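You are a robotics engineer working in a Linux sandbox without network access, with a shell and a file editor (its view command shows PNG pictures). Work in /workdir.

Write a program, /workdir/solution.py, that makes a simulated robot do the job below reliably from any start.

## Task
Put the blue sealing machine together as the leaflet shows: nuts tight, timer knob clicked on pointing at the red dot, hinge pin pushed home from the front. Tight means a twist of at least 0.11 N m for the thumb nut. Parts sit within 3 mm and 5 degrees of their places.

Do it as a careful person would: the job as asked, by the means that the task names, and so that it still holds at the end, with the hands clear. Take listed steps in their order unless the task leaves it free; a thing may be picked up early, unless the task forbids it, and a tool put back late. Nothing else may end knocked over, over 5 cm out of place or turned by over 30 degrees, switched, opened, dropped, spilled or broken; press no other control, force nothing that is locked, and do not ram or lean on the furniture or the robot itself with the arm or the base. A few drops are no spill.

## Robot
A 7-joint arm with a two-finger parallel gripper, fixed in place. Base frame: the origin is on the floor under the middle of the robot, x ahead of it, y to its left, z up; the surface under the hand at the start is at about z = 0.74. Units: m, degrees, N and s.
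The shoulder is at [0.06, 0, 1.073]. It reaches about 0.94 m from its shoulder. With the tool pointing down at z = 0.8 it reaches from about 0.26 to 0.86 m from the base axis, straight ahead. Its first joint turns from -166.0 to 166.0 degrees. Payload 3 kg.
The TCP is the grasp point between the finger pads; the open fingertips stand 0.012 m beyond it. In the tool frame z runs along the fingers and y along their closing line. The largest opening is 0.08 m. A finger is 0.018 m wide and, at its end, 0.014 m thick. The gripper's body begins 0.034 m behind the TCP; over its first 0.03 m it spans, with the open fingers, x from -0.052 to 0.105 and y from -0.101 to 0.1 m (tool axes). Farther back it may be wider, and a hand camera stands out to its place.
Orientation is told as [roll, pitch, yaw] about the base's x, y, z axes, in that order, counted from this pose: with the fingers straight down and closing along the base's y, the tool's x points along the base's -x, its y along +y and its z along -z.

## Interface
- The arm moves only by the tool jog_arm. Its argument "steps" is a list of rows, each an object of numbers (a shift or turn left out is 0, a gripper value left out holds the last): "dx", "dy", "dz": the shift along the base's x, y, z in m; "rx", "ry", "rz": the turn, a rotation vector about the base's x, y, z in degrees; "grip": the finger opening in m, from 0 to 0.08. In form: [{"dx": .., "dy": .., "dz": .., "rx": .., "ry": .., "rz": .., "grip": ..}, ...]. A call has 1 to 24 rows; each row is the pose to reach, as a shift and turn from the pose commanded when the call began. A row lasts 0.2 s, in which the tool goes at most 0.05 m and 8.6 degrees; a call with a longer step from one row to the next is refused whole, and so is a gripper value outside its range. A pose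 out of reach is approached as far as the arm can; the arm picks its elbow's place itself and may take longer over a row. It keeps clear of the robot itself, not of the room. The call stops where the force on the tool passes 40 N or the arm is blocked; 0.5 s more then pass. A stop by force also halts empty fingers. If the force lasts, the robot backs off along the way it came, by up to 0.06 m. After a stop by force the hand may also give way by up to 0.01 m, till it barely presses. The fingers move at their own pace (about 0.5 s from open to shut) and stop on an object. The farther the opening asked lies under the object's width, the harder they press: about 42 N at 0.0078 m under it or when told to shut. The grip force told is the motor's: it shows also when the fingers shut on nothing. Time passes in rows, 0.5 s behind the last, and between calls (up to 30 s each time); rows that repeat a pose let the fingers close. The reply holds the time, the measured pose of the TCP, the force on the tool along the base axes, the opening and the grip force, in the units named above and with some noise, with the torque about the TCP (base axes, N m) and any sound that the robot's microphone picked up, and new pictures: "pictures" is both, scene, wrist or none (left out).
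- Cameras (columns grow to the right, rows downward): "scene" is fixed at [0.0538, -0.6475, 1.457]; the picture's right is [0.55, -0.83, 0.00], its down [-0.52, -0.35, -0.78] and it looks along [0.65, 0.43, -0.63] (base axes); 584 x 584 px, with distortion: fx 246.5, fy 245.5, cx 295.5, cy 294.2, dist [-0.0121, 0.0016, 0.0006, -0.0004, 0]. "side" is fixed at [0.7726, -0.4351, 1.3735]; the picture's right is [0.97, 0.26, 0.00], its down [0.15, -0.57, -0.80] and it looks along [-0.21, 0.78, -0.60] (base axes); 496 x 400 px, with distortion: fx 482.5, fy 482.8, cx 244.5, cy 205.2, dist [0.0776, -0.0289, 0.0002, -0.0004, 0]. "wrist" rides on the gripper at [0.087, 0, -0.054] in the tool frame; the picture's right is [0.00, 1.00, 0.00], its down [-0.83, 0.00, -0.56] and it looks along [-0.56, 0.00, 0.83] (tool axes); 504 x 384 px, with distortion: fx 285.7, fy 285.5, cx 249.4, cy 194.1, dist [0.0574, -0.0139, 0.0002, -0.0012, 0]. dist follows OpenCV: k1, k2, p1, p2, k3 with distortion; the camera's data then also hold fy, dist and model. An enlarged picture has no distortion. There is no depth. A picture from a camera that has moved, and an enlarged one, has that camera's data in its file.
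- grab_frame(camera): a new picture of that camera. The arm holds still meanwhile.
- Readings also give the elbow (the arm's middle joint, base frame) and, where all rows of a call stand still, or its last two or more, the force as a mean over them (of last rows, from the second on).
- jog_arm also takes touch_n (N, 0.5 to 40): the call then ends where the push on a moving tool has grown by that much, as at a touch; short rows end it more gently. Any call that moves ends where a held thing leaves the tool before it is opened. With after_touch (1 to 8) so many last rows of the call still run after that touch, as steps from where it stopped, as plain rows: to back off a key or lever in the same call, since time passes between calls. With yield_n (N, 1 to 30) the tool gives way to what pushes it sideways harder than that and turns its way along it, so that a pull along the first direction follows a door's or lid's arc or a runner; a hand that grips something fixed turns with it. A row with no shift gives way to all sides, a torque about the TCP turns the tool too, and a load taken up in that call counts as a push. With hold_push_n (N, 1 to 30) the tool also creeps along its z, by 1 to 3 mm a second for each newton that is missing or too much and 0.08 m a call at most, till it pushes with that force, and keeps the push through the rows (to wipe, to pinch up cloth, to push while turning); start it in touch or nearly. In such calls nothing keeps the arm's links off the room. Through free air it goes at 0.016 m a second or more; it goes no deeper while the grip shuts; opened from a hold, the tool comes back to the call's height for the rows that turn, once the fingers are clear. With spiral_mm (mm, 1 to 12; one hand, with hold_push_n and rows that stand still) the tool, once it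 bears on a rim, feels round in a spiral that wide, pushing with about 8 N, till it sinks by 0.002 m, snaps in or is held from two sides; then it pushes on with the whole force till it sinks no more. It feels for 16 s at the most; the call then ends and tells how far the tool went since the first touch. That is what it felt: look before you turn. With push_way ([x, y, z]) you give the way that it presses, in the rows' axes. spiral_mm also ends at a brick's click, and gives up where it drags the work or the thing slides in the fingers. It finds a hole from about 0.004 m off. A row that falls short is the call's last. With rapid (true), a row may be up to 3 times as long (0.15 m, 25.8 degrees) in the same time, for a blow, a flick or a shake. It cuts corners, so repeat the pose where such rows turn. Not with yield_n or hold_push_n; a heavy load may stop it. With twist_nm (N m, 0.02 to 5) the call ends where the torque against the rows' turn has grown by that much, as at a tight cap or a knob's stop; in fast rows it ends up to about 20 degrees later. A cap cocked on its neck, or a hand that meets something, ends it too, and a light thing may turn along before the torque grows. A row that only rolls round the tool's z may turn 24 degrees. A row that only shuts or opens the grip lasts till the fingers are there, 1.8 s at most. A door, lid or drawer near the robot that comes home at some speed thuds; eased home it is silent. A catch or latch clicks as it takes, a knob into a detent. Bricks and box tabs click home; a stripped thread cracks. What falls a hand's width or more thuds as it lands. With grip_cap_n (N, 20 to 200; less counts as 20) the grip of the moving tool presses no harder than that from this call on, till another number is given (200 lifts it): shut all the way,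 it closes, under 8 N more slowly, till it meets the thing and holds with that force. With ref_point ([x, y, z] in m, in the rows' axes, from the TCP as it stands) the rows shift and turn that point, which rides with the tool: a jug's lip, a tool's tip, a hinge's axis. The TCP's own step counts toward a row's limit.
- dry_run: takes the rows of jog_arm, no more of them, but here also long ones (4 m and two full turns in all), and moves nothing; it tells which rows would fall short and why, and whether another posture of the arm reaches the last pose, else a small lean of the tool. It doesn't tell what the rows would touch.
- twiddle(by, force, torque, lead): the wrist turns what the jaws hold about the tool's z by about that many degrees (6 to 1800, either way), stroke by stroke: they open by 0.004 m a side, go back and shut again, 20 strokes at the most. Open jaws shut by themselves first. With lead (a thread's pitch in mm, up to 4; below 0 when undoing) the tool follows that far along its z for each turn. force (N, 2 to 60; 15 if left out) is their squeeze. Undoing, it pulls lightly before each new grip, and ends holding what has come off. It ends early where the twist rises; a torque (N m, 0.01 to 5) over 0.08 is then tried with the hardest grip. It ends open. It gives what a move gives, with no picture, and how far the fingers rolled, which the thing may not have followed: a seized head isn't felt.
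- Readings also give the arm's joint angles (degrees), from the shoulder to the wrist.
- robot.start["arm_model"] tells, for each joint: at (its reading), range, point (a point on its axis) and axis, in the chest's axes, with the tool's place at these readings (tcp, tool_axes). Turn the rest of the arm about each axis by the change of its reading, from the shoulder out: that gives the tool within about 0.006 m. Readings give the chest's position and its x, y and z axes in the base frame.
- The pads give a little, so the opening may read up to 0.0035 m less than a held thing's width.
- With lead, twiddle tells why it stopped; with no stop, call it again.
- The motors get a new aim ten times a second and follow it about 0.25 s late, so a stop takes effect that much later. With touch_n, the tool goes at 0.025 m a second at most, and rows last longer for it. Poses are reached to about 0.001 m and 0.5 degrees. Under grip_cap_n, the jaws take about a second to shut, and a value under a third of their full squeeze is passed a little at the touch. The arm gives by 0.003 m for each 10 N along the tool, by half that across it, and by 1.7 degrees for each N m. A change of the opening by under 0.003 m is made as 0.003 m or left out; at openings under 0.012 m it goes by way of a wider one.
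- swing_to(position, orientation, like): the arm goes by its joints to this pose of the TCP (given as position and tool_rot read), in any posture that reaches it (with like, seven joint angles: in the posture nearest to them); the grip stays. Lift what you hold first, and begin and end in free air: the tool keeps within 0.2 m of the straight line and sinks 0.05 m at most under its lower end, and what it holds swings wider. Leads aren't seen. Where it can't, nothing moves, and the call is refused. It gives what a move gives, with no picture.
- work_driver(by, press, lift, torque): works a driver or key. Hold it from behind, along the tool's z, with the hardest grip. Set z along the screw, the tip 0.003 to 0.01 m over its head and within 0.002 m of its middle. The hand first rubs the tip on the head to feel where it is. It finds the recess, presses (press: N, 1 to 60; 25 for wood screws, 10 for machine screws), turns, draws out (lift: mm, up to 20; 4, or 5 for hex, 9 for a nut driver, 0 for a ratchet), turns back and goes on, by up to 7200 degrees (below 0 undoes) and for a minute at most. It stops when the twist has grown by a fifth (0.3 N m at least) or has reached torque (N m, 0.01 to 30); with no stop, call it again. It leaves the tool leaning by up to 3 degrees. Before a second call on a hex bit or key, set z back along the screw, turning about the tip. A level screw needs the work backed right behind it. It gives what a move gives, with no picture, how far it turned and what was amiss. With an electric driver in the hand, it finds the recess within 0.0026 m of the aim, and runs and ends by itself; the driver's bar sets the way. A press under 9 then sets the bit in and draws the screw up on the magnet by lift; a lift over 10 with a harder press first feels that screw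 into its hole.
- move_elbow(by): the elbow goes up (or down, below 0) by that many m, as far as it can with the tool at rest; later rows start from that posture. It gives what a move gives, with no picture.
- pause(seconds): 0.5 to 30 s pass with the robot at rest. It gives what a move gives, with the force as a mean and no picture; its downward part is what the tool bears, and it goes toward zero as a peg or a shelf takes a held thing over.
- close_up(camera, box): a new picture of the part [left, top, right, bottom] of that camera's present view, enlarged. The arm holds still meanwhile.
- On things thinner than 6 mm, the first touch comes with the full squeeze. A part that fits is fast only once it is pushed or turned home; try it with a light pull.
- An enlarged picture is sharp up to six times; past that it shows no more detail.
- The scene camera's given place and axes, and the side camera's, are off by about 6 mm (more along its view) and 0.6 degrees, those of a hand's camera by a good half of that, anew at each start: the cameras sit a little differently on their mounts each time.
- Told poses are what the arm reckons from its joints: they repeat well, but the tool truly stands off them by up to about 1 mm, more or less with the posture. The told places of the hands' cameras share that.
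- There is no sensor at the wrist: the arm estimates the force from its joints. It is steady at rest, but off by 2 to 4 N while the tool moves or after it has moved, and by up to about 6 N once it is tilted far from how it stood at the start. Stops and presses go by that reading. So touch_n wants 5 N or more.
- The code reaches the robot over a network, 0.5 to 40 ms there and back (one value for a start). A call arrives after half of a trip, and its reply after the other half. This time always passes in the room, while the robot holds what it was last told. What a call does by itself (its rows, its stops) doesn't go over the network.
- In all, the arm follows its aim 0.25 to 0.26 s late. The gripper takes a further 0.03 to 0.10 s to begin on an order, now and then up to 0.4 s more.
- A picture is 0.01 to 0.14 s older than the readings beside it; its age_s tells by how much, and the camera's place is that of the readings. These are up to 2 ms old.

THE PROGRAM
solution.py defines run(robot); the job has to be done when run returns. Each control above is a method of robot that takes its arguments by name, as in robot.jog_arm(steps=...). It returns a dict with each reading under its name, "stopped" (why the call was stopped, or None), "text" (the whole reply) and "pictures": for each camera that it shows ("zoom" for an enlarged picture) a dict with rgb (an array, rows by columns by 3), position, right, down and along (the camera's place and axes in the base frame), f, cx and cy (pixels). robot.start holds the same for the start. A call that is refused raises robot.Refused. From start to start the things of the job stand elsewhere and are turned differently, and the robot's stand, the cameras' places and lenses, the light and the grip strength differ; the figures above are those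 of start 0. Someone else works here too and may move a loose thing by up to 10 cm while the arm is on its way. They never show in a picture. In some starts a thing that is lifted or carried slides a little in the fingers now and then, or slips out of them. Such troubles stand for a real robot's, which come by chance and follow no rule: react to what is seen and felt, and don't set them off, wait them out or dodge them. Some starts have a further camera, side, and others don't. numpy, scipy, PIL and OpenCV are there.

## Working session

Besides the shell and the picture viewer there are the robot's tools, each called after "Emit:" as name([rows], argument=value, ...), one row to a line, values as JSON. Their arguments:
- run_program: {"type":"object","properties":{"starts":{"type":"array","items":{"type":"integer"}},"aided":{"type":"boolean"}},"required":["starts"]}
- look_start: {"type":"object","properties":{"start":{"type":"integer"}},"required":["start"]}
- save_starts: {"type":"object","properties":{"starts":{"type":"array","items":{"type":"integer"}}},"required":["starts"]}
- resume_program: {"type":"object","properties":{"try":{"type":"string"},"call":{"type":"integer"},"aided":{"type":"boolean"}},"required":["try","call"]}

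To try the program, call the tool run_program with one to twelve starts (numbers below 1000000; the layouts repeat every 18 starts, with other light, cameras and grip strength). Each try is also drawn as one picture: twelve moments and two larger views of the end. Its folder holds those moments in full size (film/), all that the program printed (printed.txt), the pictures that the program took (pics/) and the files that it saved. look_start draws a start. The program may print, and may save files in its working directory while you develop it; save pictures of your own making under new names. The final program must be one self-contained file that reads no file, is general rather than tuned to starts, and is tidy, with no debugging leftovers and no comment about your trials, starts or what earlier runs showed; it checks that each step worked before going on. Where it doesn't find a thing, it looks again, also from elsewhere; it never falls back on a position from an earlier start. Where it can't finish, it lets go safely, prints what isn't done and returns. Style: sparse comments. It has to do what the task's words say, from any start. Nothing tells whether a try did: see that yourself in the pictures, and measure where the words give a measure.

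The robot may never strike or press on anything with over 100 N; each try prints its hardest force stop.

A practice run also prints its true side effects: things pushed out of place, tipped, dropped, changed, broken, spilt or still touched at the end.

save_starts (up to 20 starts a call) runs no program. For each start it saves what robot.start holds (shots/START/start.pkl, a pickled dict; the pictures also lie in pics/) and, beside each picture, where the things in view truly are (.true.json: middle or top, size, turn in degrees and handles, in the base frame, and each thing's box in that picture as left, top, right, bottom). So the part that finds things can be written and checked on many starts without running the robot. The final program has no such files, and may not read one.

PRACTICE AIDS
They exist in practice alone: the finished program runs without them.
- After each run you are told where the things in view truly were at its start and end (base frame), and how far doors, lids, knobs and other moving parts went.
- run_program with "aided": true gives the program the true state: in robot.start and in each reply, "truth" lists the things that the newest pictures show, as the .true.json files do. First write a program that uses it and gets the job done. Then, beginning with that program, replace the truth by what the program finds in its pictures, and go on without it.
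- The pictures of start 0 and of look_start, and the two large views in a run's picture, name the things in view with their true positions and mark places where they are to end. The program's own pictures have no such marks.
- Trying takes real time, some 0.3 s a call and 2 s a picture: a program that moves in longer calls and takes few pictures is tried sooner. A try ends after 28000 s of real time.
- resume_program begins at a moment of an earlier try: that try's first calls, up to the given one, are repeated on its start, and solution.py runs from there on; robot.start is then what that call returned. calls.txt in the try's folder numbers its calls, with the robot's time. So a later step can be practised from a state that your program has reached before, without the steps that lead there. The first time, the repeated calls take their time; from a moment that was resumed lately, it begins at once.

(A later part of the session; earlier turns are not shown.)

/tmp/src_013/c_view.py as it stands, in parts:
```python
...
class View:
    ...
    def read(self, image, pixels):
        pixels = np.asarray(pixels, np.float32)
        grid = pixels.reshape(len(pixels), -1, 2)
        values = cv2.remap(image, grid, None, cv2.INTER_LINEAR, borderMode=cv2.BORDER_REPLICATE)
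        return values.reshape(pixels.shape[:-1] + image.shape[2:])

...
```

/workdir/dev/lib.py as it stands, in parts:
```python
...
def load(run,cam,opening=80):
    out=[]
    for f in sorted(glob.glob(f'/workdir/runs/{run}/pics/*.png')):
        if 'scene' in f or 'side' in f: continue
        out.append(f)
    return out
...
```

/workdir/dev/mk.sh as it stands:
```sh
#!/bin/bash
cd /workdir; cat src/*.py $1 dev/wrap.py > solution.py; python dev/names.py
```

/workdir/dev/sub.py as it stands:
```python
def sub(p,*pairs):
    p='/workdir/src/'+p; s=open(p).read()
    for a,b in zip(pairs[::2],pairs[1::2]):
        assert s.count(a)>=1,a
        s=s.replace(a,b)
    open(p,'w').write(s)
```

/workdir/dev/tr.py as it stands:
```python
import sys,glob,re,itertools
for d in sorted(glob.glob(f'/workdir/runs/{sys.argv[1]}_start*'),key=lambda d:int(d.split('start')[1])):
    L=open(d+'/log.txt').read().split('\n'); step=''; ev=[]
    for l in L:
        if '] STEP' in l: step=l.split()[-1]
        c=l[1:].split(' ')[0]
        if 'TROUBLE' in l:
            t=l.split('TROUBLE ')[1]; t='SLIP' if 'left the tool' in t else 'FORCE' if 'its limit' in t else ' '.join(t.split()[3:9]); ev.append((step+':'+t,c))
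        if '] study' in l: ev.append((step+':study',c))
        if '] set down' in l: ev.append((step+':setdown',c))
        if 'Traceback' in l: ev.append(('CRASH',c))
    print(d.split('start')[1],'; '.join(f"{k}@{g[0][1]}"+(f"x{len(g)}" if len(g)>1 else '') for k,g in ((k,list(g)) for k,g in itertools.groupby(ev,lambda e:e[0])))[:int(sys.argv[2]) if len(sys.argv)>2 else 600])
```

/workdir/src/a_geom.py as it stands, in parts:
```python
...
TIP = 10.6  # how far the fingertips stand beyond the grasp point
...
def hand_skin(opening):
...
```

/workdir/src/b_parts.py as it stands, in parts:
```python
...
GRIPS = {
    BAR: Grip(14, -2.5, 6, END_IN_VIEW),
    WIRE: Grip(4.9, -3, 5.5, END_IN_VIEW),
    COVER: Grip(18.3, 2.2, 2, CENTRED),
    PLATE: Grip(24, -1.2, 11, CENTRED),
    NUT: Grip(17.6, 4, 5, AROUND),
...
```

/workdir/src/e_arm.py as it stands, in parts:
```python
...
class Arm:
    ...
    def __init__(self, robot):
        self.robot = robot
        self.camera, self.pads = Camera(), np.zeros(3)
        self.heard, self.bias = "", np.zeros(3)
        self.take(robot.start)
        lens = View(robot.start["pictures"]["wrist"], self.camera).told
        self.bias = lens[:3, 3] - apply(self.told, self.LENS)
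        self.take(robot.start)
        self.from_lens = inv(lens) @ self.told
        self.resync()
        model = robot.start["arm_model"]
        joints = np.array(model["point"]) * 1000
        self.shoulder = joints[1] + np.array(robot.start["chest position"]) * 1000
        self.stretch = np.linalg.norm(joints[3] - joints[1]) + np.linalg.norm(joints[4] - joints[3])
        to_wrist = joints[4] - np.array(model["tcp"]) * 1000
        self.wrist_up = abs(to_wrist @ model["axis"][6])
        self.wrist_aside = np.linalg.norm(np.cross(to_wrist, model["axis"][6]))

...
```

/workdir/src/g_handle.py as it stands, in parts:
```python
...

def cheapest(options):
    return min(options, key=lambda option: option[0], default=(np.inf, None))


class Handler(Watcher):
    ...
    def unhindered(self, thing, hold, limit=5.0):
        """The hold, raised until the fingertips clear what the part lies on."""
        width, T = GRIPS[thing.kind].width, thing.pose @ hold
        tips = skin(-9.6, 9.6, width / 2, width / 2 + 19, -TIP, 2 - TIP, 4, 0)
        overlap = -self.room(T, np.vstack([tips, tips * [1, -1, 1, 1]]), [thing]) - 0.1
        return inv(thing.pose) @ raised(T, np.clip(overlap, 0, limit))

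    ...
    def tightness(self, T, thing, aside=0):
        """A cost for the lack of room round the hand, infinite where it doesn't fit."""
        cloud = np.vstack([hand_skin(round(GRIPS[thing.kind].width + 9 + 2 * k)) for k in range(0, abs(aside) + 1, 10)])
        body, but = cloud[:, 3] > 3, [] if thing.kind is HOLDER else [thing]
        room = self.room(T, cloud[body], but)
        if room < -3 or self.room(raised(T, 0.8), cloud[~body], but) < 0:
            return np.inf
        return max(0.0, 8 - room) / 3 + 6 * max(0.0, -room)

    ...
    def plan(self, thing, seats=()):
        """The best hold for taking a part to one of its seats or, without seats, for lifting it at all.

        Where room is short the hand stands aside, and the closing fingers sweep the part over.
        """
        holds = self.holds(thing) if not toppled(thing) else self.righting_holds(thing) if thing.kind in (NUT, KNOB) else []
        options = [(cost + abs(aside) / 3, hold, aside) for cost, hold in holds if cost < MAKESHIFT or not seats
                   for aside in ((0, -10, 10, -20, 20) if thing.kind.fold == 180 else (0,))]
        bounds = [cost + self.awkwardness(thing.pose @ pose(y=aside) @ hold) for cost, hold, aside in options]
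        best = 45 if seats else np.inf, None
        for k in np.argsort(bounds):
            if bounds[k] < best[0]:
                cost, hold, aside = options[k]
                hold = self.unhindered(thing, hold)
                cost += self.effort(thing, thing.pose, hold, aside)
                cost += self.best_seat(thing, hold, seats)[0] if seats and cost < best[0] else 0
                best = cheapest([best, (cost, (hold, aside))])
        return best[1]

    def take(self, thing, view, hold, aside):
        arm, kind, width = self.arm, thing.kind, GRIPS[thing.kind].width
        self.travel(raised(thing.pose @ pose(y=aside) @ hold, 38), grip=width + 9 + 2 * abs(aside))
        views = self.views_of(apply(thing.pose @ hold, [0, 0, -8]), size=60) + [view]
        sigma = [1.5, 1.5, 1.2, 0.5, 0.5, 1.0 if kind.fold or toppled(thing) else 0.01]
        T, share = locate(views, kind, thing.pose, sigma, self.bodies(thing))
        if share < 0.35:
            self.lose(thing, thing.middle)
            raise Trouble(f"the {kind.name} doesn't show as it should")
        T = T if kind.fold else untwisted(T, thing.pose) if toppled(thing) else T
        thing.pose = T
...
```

```bash
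cd /workdir; python - <<'E'
exec(open('dev/sub.py').read())
sub('g_handle.py','''hand_skin(round(GRIPS[thing.kind].width + 9 + 2 * k)) for k in range(0, abs(aside) + 1, 10)])''','''hand_skin(gape(thing.kind, k)) for k in {0, aside / 2, aside}])''',
'''grip=width + 9 + 2 * abs(aside))''','''grip=gape(kind, aside))''','''(0, -10, 10, -20, 20)''','''(0, -12, 12, -24, 24)''',
'''def cheapest(options):''','''def gape(kind, aside=0):
    return round(GRIPS[kind].width + 7 + 2 * abs(aside))


def cheapest(options):''','width / 2 + 19, -TIP','width / 2 + 18, -TIP')
E
dev/mk.sh; (for g in "0 1 2 3 4 5 6 7 8" "9 10 11 12 13 14 15 16 17"; do python dev/feas.py $g & done; wait) | sort -n; python - <<'E'
import pickle,numpy as np
L=pickle.load(open('/workdir/dev/layouts.pkl','rb'))
for n in range(18):
    lay=L[n]; lay=list(lay.values()) if isinstance(lay,dict) else lay
    c=[t for t in lay if t['name']=='wire cover']
    if not c: continue
    a=np.radians(c[0]['yaw']); v=np.array([-np.sin(a),np.cos(a)]); v*=np.sign(v[1])
    print(n,sorted((round(float((np.array(t['centre'][:2])-c[0]['centre'][:2])@v*1000),1),t['name'].split()[-1]) for t in lay if t['name'] in('insulating bar','heating wire','clamp plate')))
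E
```

```text
0 noleaf bar:p-6 plate:p-17a-12 arm:x163
1  plate:p-12a-24 knob:p-6 arm:x162
2  nut:p-12/17 nut:p-17/17 knob:p-6 arm:x163
3 noleaf plate:p-6a-12 nut:p-6/17 knob:p17 arm:stage(p0 x162 a0)x97 pin:p14r19
4 noleaf plate:p-6a24 nut:p-6/17 knob:p-22 arm:x163
5  bar:p-12 plate:p-27a-24 nut:p-6/17p-7 knob:p-6 arm:x163 pin:p-6
6 noleaf plate:p-6a-24 nut:p-6/17 nut:p6/17 arm:x163
7  plate:a-12 nut:p6/17 arm:x162
8 noleaf bar:p-12 plate:p-6 plate:p-27 nut:p-12/9p-13 arm:x163 pin:p-12
9  plate:a-24 nut:stage(p0 x0 a0)/17 arm:x163
10  plate:p-12a-12 nut:p12/17 nut:p-12/17 arm:x163
11  plate:a12 plate:p12a-24 nut:stage(p0r11 x0 a0)/17 arm:x163
12 noleaf bar:p-17 plate:stage(p-15r7 x-24 a-24)a12 arm:x162
13  plate:p-12 plate:stage(p-15r7 x-24 a0) nut:p-12/17 arm:stage(p-6 x164 a0)x97
14  bar:p-6 plate:p-22 arm:x163
15 noleaf bar:p-6 plate:p-17 nut:p12/17 arm:x162
16  bar:stage(p-17 x-25 a0) cover:p-6 plate:stage(p-27 x-26 a-24) nut:p-12/11p-13 knob:p22 arm:x97 pin:p-6
17 noleaf nut:p6/17 arm:x163
0 [(-85.1, 'plate'), (-44.1, 'wire'), (46.1, 'bar'), (89.3, 'plate')]
1 [(-85.6, 'plate'), (-45.3, 'wire'), (46.3, 'bar'), (89.7, 'plate')]
2 [(-85.0, 'plate'), (-44.6, 'wire'), (46.8, 'bar'), (89.2, 'plate')]
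3 [(-85.6, 'plate'), (-45.4, 'wire'), (46.6, 'bar'), (89.0, 'plate')]
4 [(-86.1, 'plate'), (-44.6, 'wire'), (45.6, 'bar'), (89.3, 'plate')]
5 [(-86.3, 'plate'), (-44.7, 'wire'), (45.7, 'bar'), (89.3, 'plate')]
6 [(-86.9, 'plate'), (-45.7, 'wire'), (45.3, 'bar'), (88.8, 'plate')]
7 [(-86.0, 'plate'), (-45.0, 'wire'), (46.0, 'bar'), (89.0, 'plate')]
8 [(-85.2, 'plate'), (-45.1, 'wire'), (46.1, 'bar'), (89.2, 'plate')]
9 [(-85.4, 'plate'), (-44.9, 'wire'), (45.9, 'bar'), (89.6, 'plate')]
10 [(-85.4, 'plate'), (-45.2, 'wire'), (46.2, 'bar'), (89.4, 'plate')]
11 [(-86.6, 'plate'), (-45.3, 'wire'), (45.4, 'bar'), (88.7, 'plate')]
12 [(-85.2, 'plate'), (-44.4, 'wire'), (46.6, 'bar'), (88.8, 'plate')]
13 [(-85.7, 'plate'), (-45.4, 'wire'), (-44.4, 'wire'), (46.3, 'bar'), (46.4, 'bar'), (88.7, 'plate'), (89.7, 'plate')]
14 [(-86.0, 'plate'), (-45.0, 'wire'), (46.0, 'bar'), (89.0, 'plate')]
15 [(-86.7, 'plate'), (-45.4, 'wire'), (45.4, 'bar'), (88.8, 'plate')]
16 [(-85.1, 'plate'), (-45.0, 'wire'), (46.0, 'bar'), (89.0, 'plate')]
17 [(-86.2, 'plate'), (-45.3, 'wire'), (45.9, 'bar'), (89.0, 'plate')]
```

Emit:
run_program(starts=[39,42,44,45,47,48,49,52,55,58,59,61], aided=true)

```text
start 39: the program ran to its end; ended at 933 s after 727 calls; force stops 0; side effects: none; picture: runs/021_start39/film.png
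truly, at the start (base frame, m): sealer base middle [0.491, 0.127, 0.788], turned 84.0 degrees; insulating bar middle [0.652, 0.52, 0.754], turned -14.0 degrees; heating wire middle [0.629, 0.431, 0.753], turned -14.0 degrees; wire cover middle [0.64, 0.475, 0.756], turned -14.0 degrees; clamp plate middle [0.663, 0.561, 0.753], turned -14.0 degrees; clamp plate middle [0.619, 0.392, 0.753], turned -14.0 degrees; pressing arm middle [0.753, 0.168, 0.755], turned -111.0 degrees; hinge pin middle [0.615, 0.004, 0.767], turned -72.0 degrees; thumb nut middle [0.654, 0.08, 0.747], turned 65.0 degrees; thumb nut middle [0.687, -0.069, 0.747], turned 78.0 degrees; thumb nut middle [0.737, -0.012, 0.747], turned 21.0 degrees; thumb nut middle [0.855, -0.072, 0.747], turned 123.0 degrees; timer knob middle [0.891, -0.029, 0.748], turned -171.0 degrees; pin block middle [0.616, 0.004, 0.761], turned -72.0 degrees; tartlet insert middle [0.575, -0.216, 0.751], turned -91.0 degrees; short divider middle [0.65, -0.216, 0.759], turned -90.0 degrees
truly, at the end (base frame, m): sealer base middle [0.489, 0.128, 0.788], turned 83.0 degrees; insulating bar middle [0.491, 0.147, 0.8], turned 83.0 degrees; heating wire middle [0.492, 0.147, 0.804], turned 83.0 degrees; wire cover middle [0.491, 0.147, 0.802], turned 83.0 degrees; clamp plate middle [0.516, 0.144, 0.801], turned 83.0 degrees; clamp plate middle [0.467, 0.151, 0.801], turned 83.0 degrees; pressing arm middle [0.49, 0.139, 0.822], turned 83.0 degrees; hinge pin middle [0.479, 0.004, 0.825], turned 83.0 degrees; thumb nut middle [0.472, 0.205, 0.81], turned 31.0 degrees; thumb nut middle [0.51, 0.09, 0.81], turned 71.0 degrees; thumb nut middle [0.46, 0.096, 0.81], turned -11.0 degrees; thumb nut middle [0.523, 0.199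, 0.81], turned -34.0 degrees; timer knob middle [0.533, 0.254, 0.807], turned 84.0 degrees; pin block middle [0.616, 0.004, 0.761], turned -72.0 degrees; tartlet insert middle [0.575, -0.216, 0.751], turned -91.0 degrees; short divider middle [0.65, -0.216, 0.759], turned -90.0 degrees

start 42: the program ran to its end; ended at 937 s after 752 calls; force stops 0; side effects: none; picture: runs/021_start42/film.png
truly, at the start (base frame, m): sealer base middle [0.758, 0.059, 0.788], turned -89.0 degrees; insulating bar middle [0.735, 0.402, 0.754], turned -23.0 degrees; heating wire middle [0.7, 0.318, 0.753], turned -23.0 degrees; wire cover middle [0.718, 0.36, 0.756], turned -23.0 degrees; clamp plate middle [0.752, 0.442, 0.753], turned -23.0 degrees; clamp plate middle [0.684, 0.28, 0.753], turned -23.0 degrees; pressing arm middle [0.582, 0.055, 0.755], turned -80.0 degrees; hinge pin middle [0.526, -0.192, 0.767], turned -81.0 degrees; thumb nut middle [0.647, -0.16, 0.747], turned 109.0 degrees; thumb nut middle [0.743, -0.134, 0.747], turned 102.0 degrees; thumb nut middle [0.604, -0.144, 0.747], turned 23.0 degrees; thumb nut middle [0.67, -0.099, 0.747], turned -153.0 degrees; timer knob middle [0.819, -0.189, 0.748], turned -16.0 degrees; pin block middle [0.527, -0.192, 0.761], turned -80.0 degrees; tartlet insert middle [0.525, -0.366, 0.751], turned -91.0 degrees; short divider middle [0.6, -0.366, 0.759], turned -90.0 degrees
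truly, at the end (base frame, m): sealer base middle [0.758, 0.059, 0.788], turned -89.0 degrees; insulating bar middle [0.758, 0.04, 0.8], turned 91.0 degrees; heating wire middle [0.758, 0.039, 0.804], turned 91.0 degrees; wire cover middle [0.758, 0.041, 0.802], turned 91.0 degrees; clamp plate middle [0.733, 0.039, 0.801], turned 90.0 degrees; clamp plate middle [0.784, 0.04, 0.801], turned 91.0 degrees; pressing arm middle [0.758, 0.047, 0.822], turned -90.0 degrees; hinge pin middle [0.752, 0.184, 0.825], turned -89.0 degrees; thumb nut middle [0.732, 0.094, 0.81], turned 109.0 degrees; thumb nut middle [0.733, -0.016, 0.81], turned 177.0 degrees; thumb nut middle [0.784, -0.016, 0.81], turned 7.0 degrees; thumb nut middle [0.783, 0.094, 0.81], turned 37.0 degrees; timer knob middle [0.73, -0.072, 0.807], turned -90.0 degrees; parts rest middle [0.718, 0.361, 0.746], turned -113.0 degrees; sealer leaflet middle [0.925, 0.061, 0.873], turned -90.0 degrees; pin block middle [0.527, -0.192, 0.761], turned -81.0 degrees

start 44: the program ran to its end; ended at 998 s after 805 calls; force stops 0; side effects: none; picture: runs/021_start44/film.png
truly, at the start (base frame, m): sealer base middle [0.799, 0.281, 0.788], turned -97.0 degrees; insulating bar middle [0.609, 0.618, 0.754], turned 4.0 degrees; heating wire middle [0.615, 0.527, 0.753], turned 4.0 degrees; wire cover middle [0.612, 0.572, 0.756], turned 4.0 degrees; clamp plate middle [0.606, 0.661, 0.753], turned 4.0 degrees; clamp plate middle [0.618, 0.487, 0.753], turned 4.0 degrees; pressing arm middle [0.637, 0.286, 0.755], turned -70.0 degrees; hinge pin middle [0.564, 0.074, 0.767], turned -101.0 degrees; thumb nut middle [0.665, 0.098, 0.747], turned 92.0 degrees; thumb nut middle [0.682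, -0.025, 0.747], turned 137.0 degrees; thumb nut middle [0.723, 0.076, 0.747], turned 102.0 degrees; thumb nut middle [0.626, 0.106, 0.747], turned 103.0 degrees; timer knob middle [0.822, 0.041, 0.748], turned -9.0 degrees; pin block middle [0.564, 0.073, 0.761], turned -101.0 degrees; tartlet insert middle [0.575, -0.116, 0.751], turned -91.0 degrees; short divider middle [0.65, -0.116, 0.759], turned -90.0 degrees
truly, at the end (base frame, m): sealer base middle [0.802, 0.282, 0.788], turned -98.0 degrees; insulating bar middle [0.8, 0.263, 0.8], turned 82.0 degrees; heating wire middle [0.8, 0.262, 0.804], turned 82.0 degrees; wire cover middle [0.799, 0.25, 0.802], turned 82.0 degrees; clamp plate middle [0.775, 0.265, 0.801], turned 82.0 degrees; clamp plate middle [0.826, 0.259, 0.801], turned 82.0 degrees; pressing arm middle [0.801, 0.27, 0.822], turned -98.0 degrees; hinge pin middle [0.814, 0.407, 0.825], turned -98.0 degrees; thumb nut middle [0.782, 0.32, 0.81], turned 58.0 degrees; thumb nut middle [0.832, 0.313, 0.81], turned 146.0 degrees; thumb nut middle [0.767, 0.211, 0.81], turned 75.0 degrees; thumb nut middle [0.817, 0.204, 0.81], turned 58.0 degrees; timer knob middle [0.756, 0.156, 0.807], turned -97.0 degrees; sealer leaflet middle [0.974, 0.319, 0.873], turned -90.0 degrees; parts rest middle [0.612, 0.573, 0.746], turned -86.0 degrees; pin block middle [0.564, 0.074, 0.761], turned -101.0 degrees

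start 45: the program ran to its end; ended at 944 s after 767 calls; force stops 0; side effects: none; picture: runs/021_start45/film.png
truly, at the start (base frame, m): sealer base middle [0.697, 0.147, 0.788], turned -76.0 degrees; insulating bar middle [0.622, 0.509, 0.754], turned -16.0 degrees; heating wire middle [0.597, 0.421, 0.753], turned -16.0 degrees; wire cover middle [0.61, 0.464, 0.756], turned -16.0 degrees; clamp plate middle [0.634, 0.55, 0.753], turned -16.0 degrees; clamp plate middle [0.586, 0.382, 0.753], turned -16.0 degrees; pressing arm middle [0.538, 0.13, 0.755], turned -93.0 degrees; hinge pin middle [0.461, -0.022, 0.767], turned -109.0 degrees; thumb nut middle [0.595, -0.026, 0.747], turned 80.0 degrees; thumb nut middle [0.596, -0.089, 0.747], turned -95.0 degrees; thumb nut middle [0.802, 0.032, 0.747], turned 90.0 degrees; thumb nut middle [0.632, -0.085, 0.747], turned 83.0 degrees; timer knob middle [0.779, -0.129, 0.748], turned 132.0 degrees; pin block middle [0.461, -0.023, 0.761], turned -109.0 degrees; parts rest middle [0.61, 0.465, 0.746], turned -106.0 degrees; sealer leaflet middle [0.923, 0.169, 0.873], turned -90.0 degrees
truly, at the end (base frame, m): sealer base middle [0.698, 0.147, 0.788], turned -76.0 degrees; insulating bar middle [0.703, 0.127, 0.8], turned 104.0 degrees; heating wire middle [0.703, 0.127, 0.804], turned 104.0 degrees; wire cover middle [0.703, 0.128, 0.802], turned 104.0 degrees; clamp plate middle [0.679, 0.121, 0.801], turned -76.0 degrees; clamp plate middle [0.728, 0.133, 0.801], turned 104.0 degrees; pressing arm middle [0.701, 0.136, 0.822], turned -76.0 degrees; hinge pin middle [0.663, 0.266, 0.825], turned -76.0 degrees; thumb nut middle [0.741, 0.08, 0.81], turned 67.0 degrees;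 thumb nut middle [0.665, 0.174, 0.81], turned -94.0 degrees; thumb nut middle [0.691, 0.068, 0.81], turned 73.0 degrees; thumb nut middle [0.714, 0.187, 0.81], turned 83.0 degrees; timer knob middle [0.701, 0.013, 0.807], turned -75.0 degrees; parts rest middle [0.61, 0.465, 0.746], turned -106.0 degrees; pin block middle [0.461, -0.022, 0.761], turned -109.0 degrees; sealer leaflet middle [0.923, 0.169, 0.873], turned -90.0 degrees

start 47: the program ran to its end; ended at 917 s after 756 calls; force stops 0; side effects: none; picture: runs/021_start47/film.png
truly, at the start (base frame, m): sealer base middle [0.798, -0.021, 0.788], turned -91.0 degrees; insulating bar middle [0.782, 0.363, 0.754], turned -7.0 degrees; heating wire middle [0.771, 0.273, 0.753], turned -7.0 degrees; wire cover middle [0.777, 0.317, 0.756], turned -7.0 degrees; clamp plate middle [0.787, 0.406, 0.753], turned -7.0 degrees; clamp plate middle [0.766, 0.232, 0.753], turned -7.0 degrees; pressing arm middle [0.624, -0.034, 0.755], turned -93.0 degrees; hinge pin middle [0.504, -0.139, 0.767], turned -83.0 degrees; thumb nut middle [0.678, -0.176, 0.747], turned 74.0 degrees; thumb nut middle [0.66, -0.274, 0.747], turned 88.0 degrees; thumb nut middle [0.835, -0.201, 0.747], turned 78.0 degrees; thumb nut middle [0.711, -0.304, 0.747], turned 125.0 degrees; timer knob middle [0.73, -0.246, 0.748], turned 150.0 degrees; pin block middle [0.504, -0.14, 0.761], turned -83.0 degrees
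truly, at the end (base frame, m): sealer base middle [0.799, -0.021, 0.788], turned -91.0 degrees; insulating bar middle [0.798, -0.042, 0.8], turned 89.0 degrees; heating wire middle [0.798, -0.041, 0.804], turned 89.0 degrees; wire cover middle [0.799, -0.04, 0.802], turned 89.0 degrees; clamp plate middle [0.773, -0.041, 0.801], turned -91.0 degrees; clamp plate middle [0.824, -0.042, 0.801], turned 89.0 degrees; pressing arm middle [0.798, -0.032, 0.822], turned -91.0 degrees; hinge pin middle [0.797, 0.104, 0.825], turned -91.0 degrees; thumb nut middle [0.822, -0.097, 0.81], turned 47.0 degrees; thumb nut middle [0.774, 0.014, 0.81], turned 77.0 degrees; thumb nut middle [0.771, -0.096, 0.81], turned 103.0 degrees; thumb nut middle [0.825, 0.013, 0.81], turned 115.0 degrees; timer knob middle [0.767, -0.151, 0.807], turned -92.0 degrees; sealer leaflet middle [0.972, -0.003, 0.873], turned -90.0 degrees; parts rest middle [0.777, 0.318, 0.746], turned -97.0 degrees; pin block middle [0.504, -0.139, 0.761], turned -83.0 degrees

start 48: the program ran to its end; ended at 889 s after 733 calls; force stops 0; side effects: none; picture: runs/021_start48/film.png
truly, at the start (base frame, m): sealer base middle [0.735, 0.114, 0.788], turned -93.0 degrees; insulating bar middle [0.732, 0.486, 0.754], turned -22.0 degrees; heating wire middle [0.697, 0.402, 0.753], turned -22.0 degrees; wire cover middle [0.714, 0.443, 0.756], turned -22.0 degrees; clamp plate middle [0.748, 0.526, 0.753], turned -22.0 degrees; clamp plate middle [0.681, 0.364, 0.753], turned -22.0 degrees; pressing arm middle [0.497, 0.192, 0.755], turned -150.0 degrees; hinge pin middle [0.515, -0.018, 0.767], turned -112.0 degrees; thumb nut middle [0.586, -0.005, 0.747], turned 93.0 degrees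; thumb nut middle [0.508, -0.095, 0.747], turned 78.0 degrees; thumb nut middle [0.629, -0.099, 0.747], turned 93.0 degrees; thumb nut middle [0.815, -0.064, 0.747], turned 79.0 degrees; timer knob middle [0.737, -0.1, 0.748], turned 9.0 degrees; pin block middle [0.515, -0.019, 0.761], turned -112.0 degrees
truly, at the end (base frame, m): sealer base middle [0.735, 0.114, 0.788], turned -93.0 degrees; insulating bar middle [0.735, 0.093, 0.8], turned 87.0 degrees; heating wire middle [0.735, 0.093, 0.804], turned 87.0 degrees; wire cover middle [0.735, 0.094, 0.802], turned 87.0 degrees; clamp plate middle [0.71, 0.095, 0.801], turned 87.0 degrees; clamp plate middle [0.76, 0.092, 0.801], turned 87.0 degrees; pressing arm middle [0.735, 0.102, 0.822], turned -93.0 degrees; hinge pin middle [0.737, 0.238, 0.825], turned -93.0 degrees; thumb nut middle [0.712, 0.15, 0.81], turned 81.0 degrees; thumb nut middle [0.757, 0.037, 0.81], turned 23.0 degrees; thumb nut middle [0.763, 0.147, 0.81], turned 89.0 degrees; thumb nut middle [0.706, 0.04, 0.81], turned 75.0 degrees; timer knob middle [0.7, -0.016, 0.807], turned -93.0 degrees; sealer leaflet middle [0.924, 0.174, 0.873], turned -91.0 degrees; parts rest middle [0.715, 0.444, 0.746], turned -112.0 degrees; pin block middle [0.515, -0.019, 0.761], turned -112.0 degrees

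start 49: the program ran to its end; ended at 919 s after 758 calls; force stops 1, the hardest at 40 N; side effects: none; picture: runs/021_start49/film.png
truly, at the start (base frame, m): sealer base middle [0.711, 0.101, 0.788], turned 80.0 degrees; insulating bar middle [0.672, 0.457, 0.754], turned 7.0 degrees; heating wire middle [0.683, 0.366, 0.753], turned 7.0 degrees; wire cover middle [0.677, 0.411, 0.756], turned 7.0 degrees; clamp plate middle [0.666, 0.499, 0.753], turned 7.0 degrees; clamp plate middle [0.688, 0.326, 0.753], turned 7.0 degrees; pressing arm middle [0.567, 0.075, 0.755], turned 95.0 degrees; hinge pin middle [0.542, -0.139, 0.767], turned -113.0 degrees; thumb nut middle [0.687, -0.093, 0.747], turned 98.0 degrees; thumb nut middle [0.799, -0.179, 0.747], turned 98.0 degrees; thumb nut middle [0.739, -0.096, 0.747], turned 60.0 degrees; thumb nut middle [0.711, -0.208, 0.747], turned 120.0 degrees; timer knob middle [0.83, -0.134, 0.748], turned -11.0 degrees; pin block middle [0.542, -0.139, 0.761], turned -113.0 degrees
truly, at the end (base frame, m): sealer base middle [0.711, 0.101, 0.788], turned 80.0 degrees; insulating bar middle [0.714, 0.12, 0.8], turned 80.0 degrees; heating wire middle [0.714, 0.12, 0.804], turned 80.0 degrees; wire cover middle [0.715, 0.12, 0.802], turned 80.0 degrees; clamp plate middle [0.74, 0.115, 0.801], turned 80.0 degrees; clamp plate middle [0.69, 0.124, 0.801], turned 80.0 degrees; pressing arm middle [0.714, 0.112, 0.822], turned 79.0 degrees; hinge pin middle [0.693, -0.023, 0.825], turned 80.0 degrees; thumb nut middle [0.699, 0.179, 0.81], turned 41.0 degrees; thumb nut middle [0.749, 0.17, 0.81], turned 101.0 degrees; thumb nut middle [0.679, 0.071, 0.81], turned 165.0 degrees; thumb nut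 middle [0.729, 0.062, 0.81], turned 116.0 degrees; timer knob middle [0.763, 0.224, 0.807], turned 79.0 degrees; pin block middle [0.542, -0.139, 0.761], turned -113.0 degrees; sealer leaflet middle [0.944, 0.134, 0.873], turned -92.0 degrees; short divider middle [0.65, -0.316, 0.759], turned -90.0 degrees

start 52: the program ran to its end; ended at 1030 s after 799 calls; force stops 0; side effects: none; picture: runs/021_start52/film.png
truly, at the start (base frame, m): sealer base middle [0.744, 0.343, 0.788], turned 92.0 degrees; insulating bar middle [0.566, 0.663, 0.754], turned 2.0 degrees; heating wire middle [0.569, 0.572, 0.753], turned 2.0 degrees; wire cover middle [0.567, 0.617, 0.756], turned 2.0 degrees; clamp plate middle [0.565, 0.706, 0.753], turned 2.0 degrees; clamp plate middle [0.57, 0.532, 0.753], turned 2.0 degrees; pressing arm middle [0.519, 0.348, 0.755], turned -145.0 degrees; hinge pin middle [0.517, 0.188, 0.767], turned -114.0 degrees; thumb nut middle [0.649, 0.206, 0.747], turned 94.0 degrees; thumb nut middle [0.616, 0.108, 0.747], turned 84.0 degrees; thumb nut middle [0.627, 0.159, 0.747], turned 88.0 degrees; thumb nut middle [0.574, 0.115, 0.747], turned 43.0 degrees; timer knob middle [0.716, 0.086, 0.748], turned -82.0 degrees; pin block middle [0.517, 0.187, 0.761], turned -114.0 degrees
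truly, at the end (base frame, m): sealer base middle [0.743, 0.343, 0.788], turned 92.0 degrees; insulating bar middle [0.743, 0.363, 0.8], turned 92.0 degrees; heating wire middle [0.743, 0.363, 0.804], turned 92.0 degrees; wire cover middle [0.744, 0.364, 0.802], turned 92.0 degrees; clamp plate middle [0.768, 0.364, 0.801], turned 92.0 degrees; clamp plate middle [0.717, 0.362, 0.801], turned 92.0 degrees; pressing arm middle [0.743, 0.355, 0.822], turned 92.0 degrees; hinge pin middle [0.752, 0.219, 0.825], turned 92.0 degrees; thumb nut middle [0.766, 0.419, 0.81], turned 55.0 degrees; thumb nut middle [0.77, 0.309, 0.81], turned 68.0 degrees; thumb nut middle [0.719, 0.308, 0.81], turned 64.0 degrees; thumb nut middle [0.715, 0.417, 0.81], turned -11.0 degrees; timer knob middle [0.768, 0.475, 0.807], turned 93.0 degrees; sealer leaflet middle [0.915, 0.356, 0.873], turned -87.0 degrees; pin block middle [0.517, 0.187, 0.761], turned -114.0 degrees; long divider middle [0.68, -0.066, 0.759], turned -90.0 degrees

start 55: the program ran to its end; ended at 240 s after 135 calls; force stops 0; side effects: none; picture: runs/021_start55/film.png
truly, at the start (base frame, m): sealer base middle [0.793, 0.1, 0.788], turned -88.0 degrees; insulating bar middle [0.721, 0.46, 0.754], turned -7.0 degrees; heating wire middle [0.71, 0.369, 0.753], turned -7.0 degrees; wire cover middle [0.715, 0.414, 0.756], turned -7.0 degrees; clamp plate middle [0.726, 0.502, 0.753], turned -7.0 degrees; clamp plate middle [0.705, 0.328, 0.753], turned -7.0 degrees; pressing arm middle [0.57, 0.099, 0.755], turned -131.0 degrees; hinge pin middle [0.582, -0.143, 0.767], turned -75.0 degrees; thumb nut middle [0.598, -0.064, 0.747], turned -91.0 degrees; thumb nut middle [0.646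, -0.158, 0.747], turned 78.0 degrees; thumb nut middle [0.654, -0.099, 0.747], turned 115.0 degrees; thumb nut middle [0.709, -0.069, 0.747], turned 89.0 degrees; timer knob middle [0.784, -0.103, 0.748], turned -63.0 degrees
truly, at the end (base frame, m): sealer base middle [0.793, 0.1, 0.788], turned -88.0 degrees; insulating bar middle [0.794, 0.08, 0.8], turned 92.0 degrees; heating wire middle [0.794, 0.08, 0.804], turned 92.0 degrees; wire cover middle [0.715, 0.414, 0.756], turned -7.0 degrees; clamp plate middle [0.726, 0.502, 0.753], turned -7.0 degrees; clamp plate middle [0.705, 0.328, 0.753], turned -7.0 degrees; pressing arm middle [0.57, 0.099, 0.755], turned -131.0 degrees; hinge pin middle [0.582, -0.143, 0.767], turned -75.0 degrees; thumb nut middle [0.598, -0.064, 0.747], turned -91.0 degrees; thumb nut middle [0.646, -0.158, 0.747], turned 78.0 degrees; thumb nut middle [0.654, -0.099, 0.747], turned 115.0 degrees; thumb nut middle [0.709, -0.069, 0.747], turned 89.0 degrees; timer knob middle [0.784, -0.103, 0.748], turned -63.0 degrees
Gave up: no heating wire is to be seen. Not fitted: heating wire, wire cover, clamp plate, clamp plate, thumb nut, thumb nut, thumb nut, thumb nut, timer knob, pressing arm, hinge pin.

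start 58: the program ran to its end; ended at 870 s after 696 calls; force stops 0; side effects: none; picture: runs/021_start58/film.png
truly, at the start (base frame, m): sealer base middle [0.709, 0.1, 0.788], turned -91.0 degrees; insulating bar middle [0.667, 0.455, 0.754], turned 16.0 degrees; heating wire middle [0.691, 0.368, 0.753], turned 16.0 degrees; wire cover middle [0.679, 0.411, 0.756], turned 16.0 degrees; clamp plate middle [0.655, 0.497, 0.753], turned 16.0 degrees; clamp plate middle [0.702, 0.328, 0.753], turned 16.0 degrees; pressing arm middle [0.513, 0.088, 0.755], turned -131.0 degrees; hinge pin middle [0.593, -0.178, 0.767], turned -69.0 degrees; thumb nut middle [0.628, -0.109, 0.747], turned 96.0 degrees; thumb nut middle [0.575, -0.119, 0.747], turned 93.0 degrees; thumb nut middle [0.866, -0.073, 0.747], turned 100.0 degrees; thumb nut middle [0.756, -0.139, 0.747], turned 92.0 degrees; timer knob middle [0.908, -0.072, 0.748], turned -72.0 degrees
truly, at the end (base frame, m): sealer base middle [0.708, 0.1, 0.788], turned -91.0 degrees; insulating bar middle [0.708, 0.08, 0.8], turned 89.0 degrees; heating wire middle [0.708, 0.08, 0.804], turned -91.0 degrees; wire cover middle [0.708, 0.081, 0.802], turned 90.0 degrees; clamp plate middle [0.682, 0.08, 0.801], turned 90.0 degrees; clamp plate middle [0.732, 0.079, 0.801], turned -91.0 degrees; pressing arm middle [0.708, 0.088, 0.822], turned -91.0 degrees; hinge pin middle [0.705, 0.224, 0.825], turned -91.0 degrees; thumb nut middle [0.683, 0.135, 0.81], turned 77.0 degrees; thumb nut middle [0.732, 0.025, 0.81], turned 133.0 degrees; thumb nut middle [0.681, 0.025, 0.81], turned 81.0 degrees; thumb nut middle [0.734, 0.135, 0.81], turned 29.0 degrees; timer knob middle [0.677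, -0.031, 0.807], turned -90.0 degrees; parts rest middle [0.679, 0.412, 0.746], turned -74.0 degrees; sealer leaflet middle [0.926, 0.219, 0.873], turned -85.0 degrees; pin block middle [0.593, -0.178, 0.761], turned -69.0 degrees

start 59: the program ran to its end; ended at 189 s after 148 calls; force stops 0; side effects: spare clamp0 is still touched; picture: runs/021_start59/film.png
truly, at the start (base frame, m): sealer base middle [0.744, 0.34, 0.788], turned -90.0 degrees; insulating bar middle [0.561, 0.641, 0.754], turned -10.0 degrees; heating wire middle [0.545, 0.552, 0.753], turned -10.0 degrees; wire cover middle [0.553, 0.596, 0.756], turned -10.0 degrees; clamp plate middle [0.568, 0.684, 0.753], turned -10.0 degrees; clamp plate middle [0.538, 0.511, 0.753], turned -10.0 degrees; pressing arm middle [0.523, 0.291, 0.755], turned 143.0 degrees; hinge pin middle [0.53, 0.13, 0.767], turned -102.0 degrees; thumb nut middle [0.61, 0.141, 0.747], turned 164.0 degrees; thumb nut middle [0.591, 0.06, 0.747], turned 100.0 degrees; thumb nut middle [0.804, 0.147, 0.747], turned 110.0 degrees; thumb nut middle [0.653, 0.07, 0.747], turned 84.0 degrees; timer knob middle [0.727, 0.139, 0.748], turned -65.0 degrees; short divider middle [0.6, -0.066, 0.759], turned -90.0 degrees; tartlet insert middle [0.525, -0.066, 0.751], turned -91.0 degrees; tartlet insert middle [0.525, -0.271, 0.751], turned -88.0 degrees
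truly, at the end (base frame, m): sealer base middle [0.744, 0.34, 0.788], turned -90.0 degrees; insulating bar middle [0.743, 0.32, 0.8], turned 90.0 degrees; heating wire middle [0.744, 0.32, 0.804], turned 90.0 degrees; wire cover middle [0.743, 0.321, 0.802], turned 90.0 degrees; clamp plate middle [0.718, 0.32, 0.812], turned 90.0 degrees; clamp plate middle [0.769, 0.32, 0.801], turned 90.0 degrees; pressing arm middle [0.523, 0.291, 0.755], turned 143.0 degrees; hinge pin middle [0.53, 0.13, 0.767], turned -102.0 degrees; thumb nut middle [0.61, 0.141, 0.747], turned 164.0 degrees; thumb nut middle [0.591, 0.06, 0.747], turned 100.0 degrees; thumb nut middle [0.804, 0.147, 0.747], turned 110.0 degrees; thumb nut middle [0.653, 0.07, 0.747], turned 84.0 degrees; timer knob middle [0.727, 0.139, 0.748], turned -65.0 degrees; sealer leaflet middle [0.916, 0.395, 0.873], turned -86.0 degrees; pin block middle [0.53, 0.129, 0.761], turned -102.0 degrees; teal lid middle [0.785, -0.056, 0.754], turned -90.0 degrees
Gave up: there is no room to set the clamp plate down. Not fitted: clamp plate, thumb nut, thumb nut, thumb nut, thumb nut, timer knob, pressing arm, hinge pin.
Could not withdraw: there is no room to set the clamp plate down.

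start 61: the program ran to its end; ended at 835 s after 692 calls; force stops 0; side effects: none; picture: runs/021_start61/film.png
truly, at the start (base frame, m): sealer base middle [0.782, 0.079, 0.788], turned -89.0 degrees; insulating bar middle [0.679, 0.445, 0.754], turned 0.0 degrees; heating wire middle [0.679, 0.354, 0.753], turned 0.0 degrees; wire cover middle [0.679, 0.399, 0.756], turned 0.0 degrees; clamp plate middle [0.68, 0.488, 0.753], turned 0.0 degrees; clamp plate middle [0.679, 0.313, 0.753], turned 0.0 degrees; pressing arm middle [0.603, 0.085, 0.755], turned -69.0 degrees; hinge pin middle [0.578, -0.148, 0.767], turned -113.0 degrees; thumb nut middle [0.674, -0.111, 0.747], turned 99.0 degrees; thumb nut middle [0.719, -0.213, 0.747], turned 93.0 degrees; thumb nut middle [0.722, -0.104, 0.747], turned -110.0 degrees; thumb nut middle [0.667, -0.149, 0.747], turned 136.0 degrees; timer knob middle [0.828, -0.133, 0.748], turned 178.0 degrees; pin block middle [0.579, -0.149, 0.761], turned -113.0 degrees; tartlet insert middle [0.575, -0.316, 0.751], turned -91.0 degrees; short divider middle [0.65, -0.316, 0.759], turned -90.0 degrees
truly, at the end (base frame, m): sealer base middle [0.782, 0.079, 0.788], turned -89.0 degrees; insulating bar middle [0.783, 0.059, 0.8], turned 91.0 degrees; heating wire middle [0.783, 0.059, 0.804], turned 91.0 degrees; wire cover middle [0.783, 0.062, 0.802], turned 91.0 degrees; clamp plate middle [0.758, 0.059, 0.801], turned 91.0 degrees; clamp plate middle [0.808, 0.059, 0.801], turned 91.0 degrees; pressing arm middle [0.782, 0.067, 0.822], turned -90.0 degrees; hinge pin middle [0.776, 0.203, 0.825], turned -89.0 degrees; thumb nut middle [0.808, 0.004, 0.81], turned 68.0 degrees; thumb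 nut middle [0.757, 0.004, 0.81], turned 67.0 degrees; thumb nut middle [0.807, 0.114, 0.81], turned -110.0 degrees; thumb nut middle [0.756, 0.114, 0.81], turned 121.0 degrees; timer knob middle [0.754, -0.052, 0.807], turned -89.0 degrees; parts rest middle [0.679, 0.4, 0.746], turned -90.0 degrees; sealer leaflet middle [0.968, 0.136, 0.873], turned -89.0 degrees; pin block middle [0.579, -0.148, 0.761], turned -113.0 degrees
```

```bash
cd /workdir; python dev/tr.py 021 500
```

```text
39 knob:study@615; arm:setdown@660
42 bar:can't be taken as it lies@24; bar:study@31; bar:can't be taken as it lies@33; bar:study@40; bar:can't be taken as it lies@42; bar:study@49; bar:setdown@57
44 arm:doesn't show as it should@738; arm:study@745
45 nut:study@512; arm:study@680; pin:study@733
47 nut:setdown@511; nut:study@523; arm:study@692
48 plate:setdown@141; arm:study@670
49 arm:setdown@669; arm:doesn't show as it should@679; arm:study@686
52 bar:setdown@30; plate:setdown@148; knob:study@696
55 wire:doesn't sit in its place@89; wire:is to be seen@133
58 knob:study@598
59 plate:doesn't go down@148; plate:room to set the clamp plate@148x7
61 
```

```bash
cd /workdir; cat > dev/hist.py <<'E'
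# hist.py RUN name start... : history of a part in the base's frame, from truth
import sys,pickle,numpy as np
name=sys.argv[2]
for s in sys.argv[3:]:
    f=open(f'/workdir/runs/{sys.argv[1]}_start{s}/replies.pkl','rb'); pickle.load(f); i=0; last=None; out=[]
    try:
        while True:
            n,k,r=pickle.load(f); i+=1
            if not r['pictures']: continue
            T=r.get('truth') or []; T=T if isinstance(T,list) else T['things']
            b=[t for t in T if t['name']=='sealer base']; c=[t for t in T if name in t['name']]
            if not b or not c: continue
            b=b[0]; a=np.radians(b['yaw']); R=np.array([[np.cos(a),np.sin(a),0],[-np.sin(a),np.cos(a),0],[0,0,1]])
            if name=='base': p=np.array([[*np.array(b['centre'][:2])*1000,b['yaw']*2]])
            else:
                p=np.array([R@(np.array(t['centre'])-b['centre'])*1000-[19.5,0,9.8] for t in c]); p=p[(abs(p[:,1])<45)&(p[:,2]>-5)]
            if len(p) and (last is None or p.shape!=last.shape or abs(p-last).max()>0.7): out.append(f'{i}:'+str(np.round(p,1).tolist()).replace(' ','')); last=p
    except EOFError: pass
    print(s,' '.join(out))
E
python dev/hist.py 021 cover 39 42 44 45 47 48 49 52 58 61; python dev/hist.py 021 base 44 39; grep STEP runs/021_start44/log.txt | tr '\n' ' '; grep STEP runs/021_start61/log.txt | tr '\n' ' '
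```

```text
39 88:[[0.6,0.1,59.2]] 92:[[1.5,1.2,18.2]] 97:[[0.5,1.1,5.2]] 98:[[0.6,0.1,5.2]] 102:[[0.5,1.1,4.2]] 176:[[0.6,0.1,4.2]] 237:[[0.5,1.1,4.2]] 262:[[0.6,0.1,4.2]] 321:[[-0.4,-0.0,4.2]] 483:[[-0.5,1.3,4.2]] 541:[[-0.4,0.3,4.2]]
42 135:[[-0.5,-0.3,60.2]] 139:[[-0.5,-0.3,19.2]] 144:[[0.5,0.7,5.2]] 149:[[0.5,0.7,4.2]] 250:[[0.5,-0.3,4.2]] 391:[[-0.5,-0.3,4.2]] 409:[[-1.5,0.7,4.2]] 470:[[-1.5,-0.3,4.2]]
44 86:[[-0.4,0.3,59.2]] 90:[[-0.4,0.3,19.2]] 95:[[-0.4,0.3,5.2]] 100:[[-0.4,0.3,4.2]] 154:[[-0.5,1.3,4.2]] 224:[[0.6,0.5,4.2]] 325:[[12.6,0.9,4.2]] 347:[[13.6,1.0,4.2]] 361:[[12.6,0.9,4.2]] 466:[[12.7,-0.1,4.2]] 508:[[12.6,0.9,4.2]] 641:[[12.7,-0.1,4.2]] 680:[[12.6,0.9,4.2]]
45 96:[[1.4,1.0,60.2]] 100:[[0.4,1.2,19.2]] 107:[[0.4,1.2,5.2]] 112:[[0.4,1.2,4.2]] 251:[[0.1,0.3,4.2]] 309:[[0.4,1.2,4.2]] 500:[[0.1,0.3,4.2]] 579:[[0.4,1.2,4.2]] 618:[[0.1,0.3,4.2]]
47 86:[[0.5,-0.7,59.2]] 90:[[0.5,-0.7,18.2]] 97:[[0.5,0.3,4.2]] 102:[[-0.5,0.3,4.2]] 209:[[0.5,0.3,4.2]] 245:[[0.5,1.3,4.2]] 270:[[-0.5,1.3,4.2]] 353:[[-1.5,1.3,4.2]] 371:[[-0.5,0.3,4.2]] 382:[[-0.5,1.3,4.2]] 428:[[-0.5,0.3,4.2]] 464:[[-0.5,1.3,4.2]] 590:[[-0.5,0.3,4.2]] 629:[[-0.5,1.3,4.2]] 668:[[-0.5,0.3,4.2]] 683:[[-0.5,1.3,4.2]] 753:[[-0.5,0.3,4.2]]
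48 89:[[0.5,1.0,59.2]] 93:[[0.5,1.0,18.2]] 98:[[0.5,1.0,5.2]] 103:[[0.5,1.0,4.2]] 581:[[-0.5,1.0,4.2]] 657:[[0.5,1.0,4.2]]
49 84:[[-0.1,-0.6,59.2]] 88:[[-0.1,-0.6,18.2]] 95:[[0.9,-0.5,5.2]] 100:[[0.9,-0.5,4.2]] 274:[[0.7,0.5,4.2]] 297:[[0.9,-0.5,4.2]] 344:[[-0.1,-0.6,4.2]] 563:[[0.1,-1.6,4.2]] 660:[[-0.1,-0.6,4.2]]
52 96:[[1.5,0.3,59.2]] 100:[[1.5,0.3,18.2]] 107:[[1.5,0.3,5.2]] 112:[[1.5,0.3,4.2]] 411:[[1.5,-0.7,4.2]] 528:[[1.5,0.3,4.2]] 592:[[0.5,-0.7,4.2]] 796:[[1.5,-1.7,4.2]]
58 87:[[-0.5,0.3,60.2]] 91:[[-0.5,0.3,19.2]] 96:[[-0.5,0.3,5.2]] 101:[[-0.5,0.3,4.2]] 200:[[-0.5,-0.7,4.2]] 315:[[-0.5,0.3,4.2]] 337:[[-0.5,-0.7,4.2]] 437:[[-0.5,0.3,4.2]] 467:[[-0.5,1.3,4.2]] 491:[[-0.5,0.3,4.2]]
61 85:[[0.5,-0.3,60.2]] 89:[[0.5,-0.3,18.2]] 94:[[0.5,-0.3,5.2]] 99:[[0.5,-0.3,4.2]] 218:[[1.5,-0.4,4.2]] 232:[[1.5,0.6,4.2]] 292:[[0.5,0.7,4.2]] 339:[[-0.5,0.7,4.2]] 357:[[-1.5,0.7,4.2]] 369:[[-2.5,0.7,4.2]] 440:[[-2.5,1.7,4.2]] 518:[[-2.5,0.7,4.2]]
44 2:[[799.0,281.0,-194.0]] 224:[[800.0,281.0,-194.0]] 347:[[801.0,282.0,-194.0]] 466:[[802.0,282.0,-194.0]] 508:[[801.0,282.0,-194.0]] 641:[[802.0,282.0,-194.0]] 680:[[801.0,282.0,-194.0]] 802:[[802.0,282.0,-196.0]]
39 2:[[491.0,127.0,168.0]] 176:[[490.0,127.0,168.0]] 201:[[491.0,127.0,166.0]] 223:[[491.0,127.0,168.0]] 262:[[490.0,127.0,168.0]] 321:[[490.0,128.0,168.0]] 458:[[489.0,128.0,168.0]] 483:[[489.0,128.0,166.0]] 563:[[489.0,128.0,168.0]] 724:[[489.0,128.0,166.0]]
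[22 t36] STEP 12 insulating bar [49 t85] STEP 11 heating wire [76 t113] STEP 10 wire cover [101 t138] STEP 9 clamp plate [128 t166] STEP 8 clamp plate [155 t193] STEP 7 thumb nut [277 t344] STEP 6 thumb nut [398 t494] STEP 5 thumb nut [570 t728] STEP 4 thumb nut [694 t876] STEP 3 timer knob [733 t910] STEP 2 pressing arm [738 t919] STEP 2 pressing arm [771 t955] STEP 1 hinge pin [22 t37] STEP 12 insulating bar [49 t83] STEP 11 heating wire [75 t109] STEP 10 wire cover [100 t135] STEP 9 clamp plate [125 t160] STEP 8 clamp plate [151 t187] STEP 7 thumb nut [270 t333] STEP 6 thumb nut [370 t456] STEP 5 thumb nut [471 t586] STEP 4 thumb nut [592 t730] STEP 3 timer knob [631 t766] STEP 2 pressing arm [657 t793] STEP 1 hinge pin 
```

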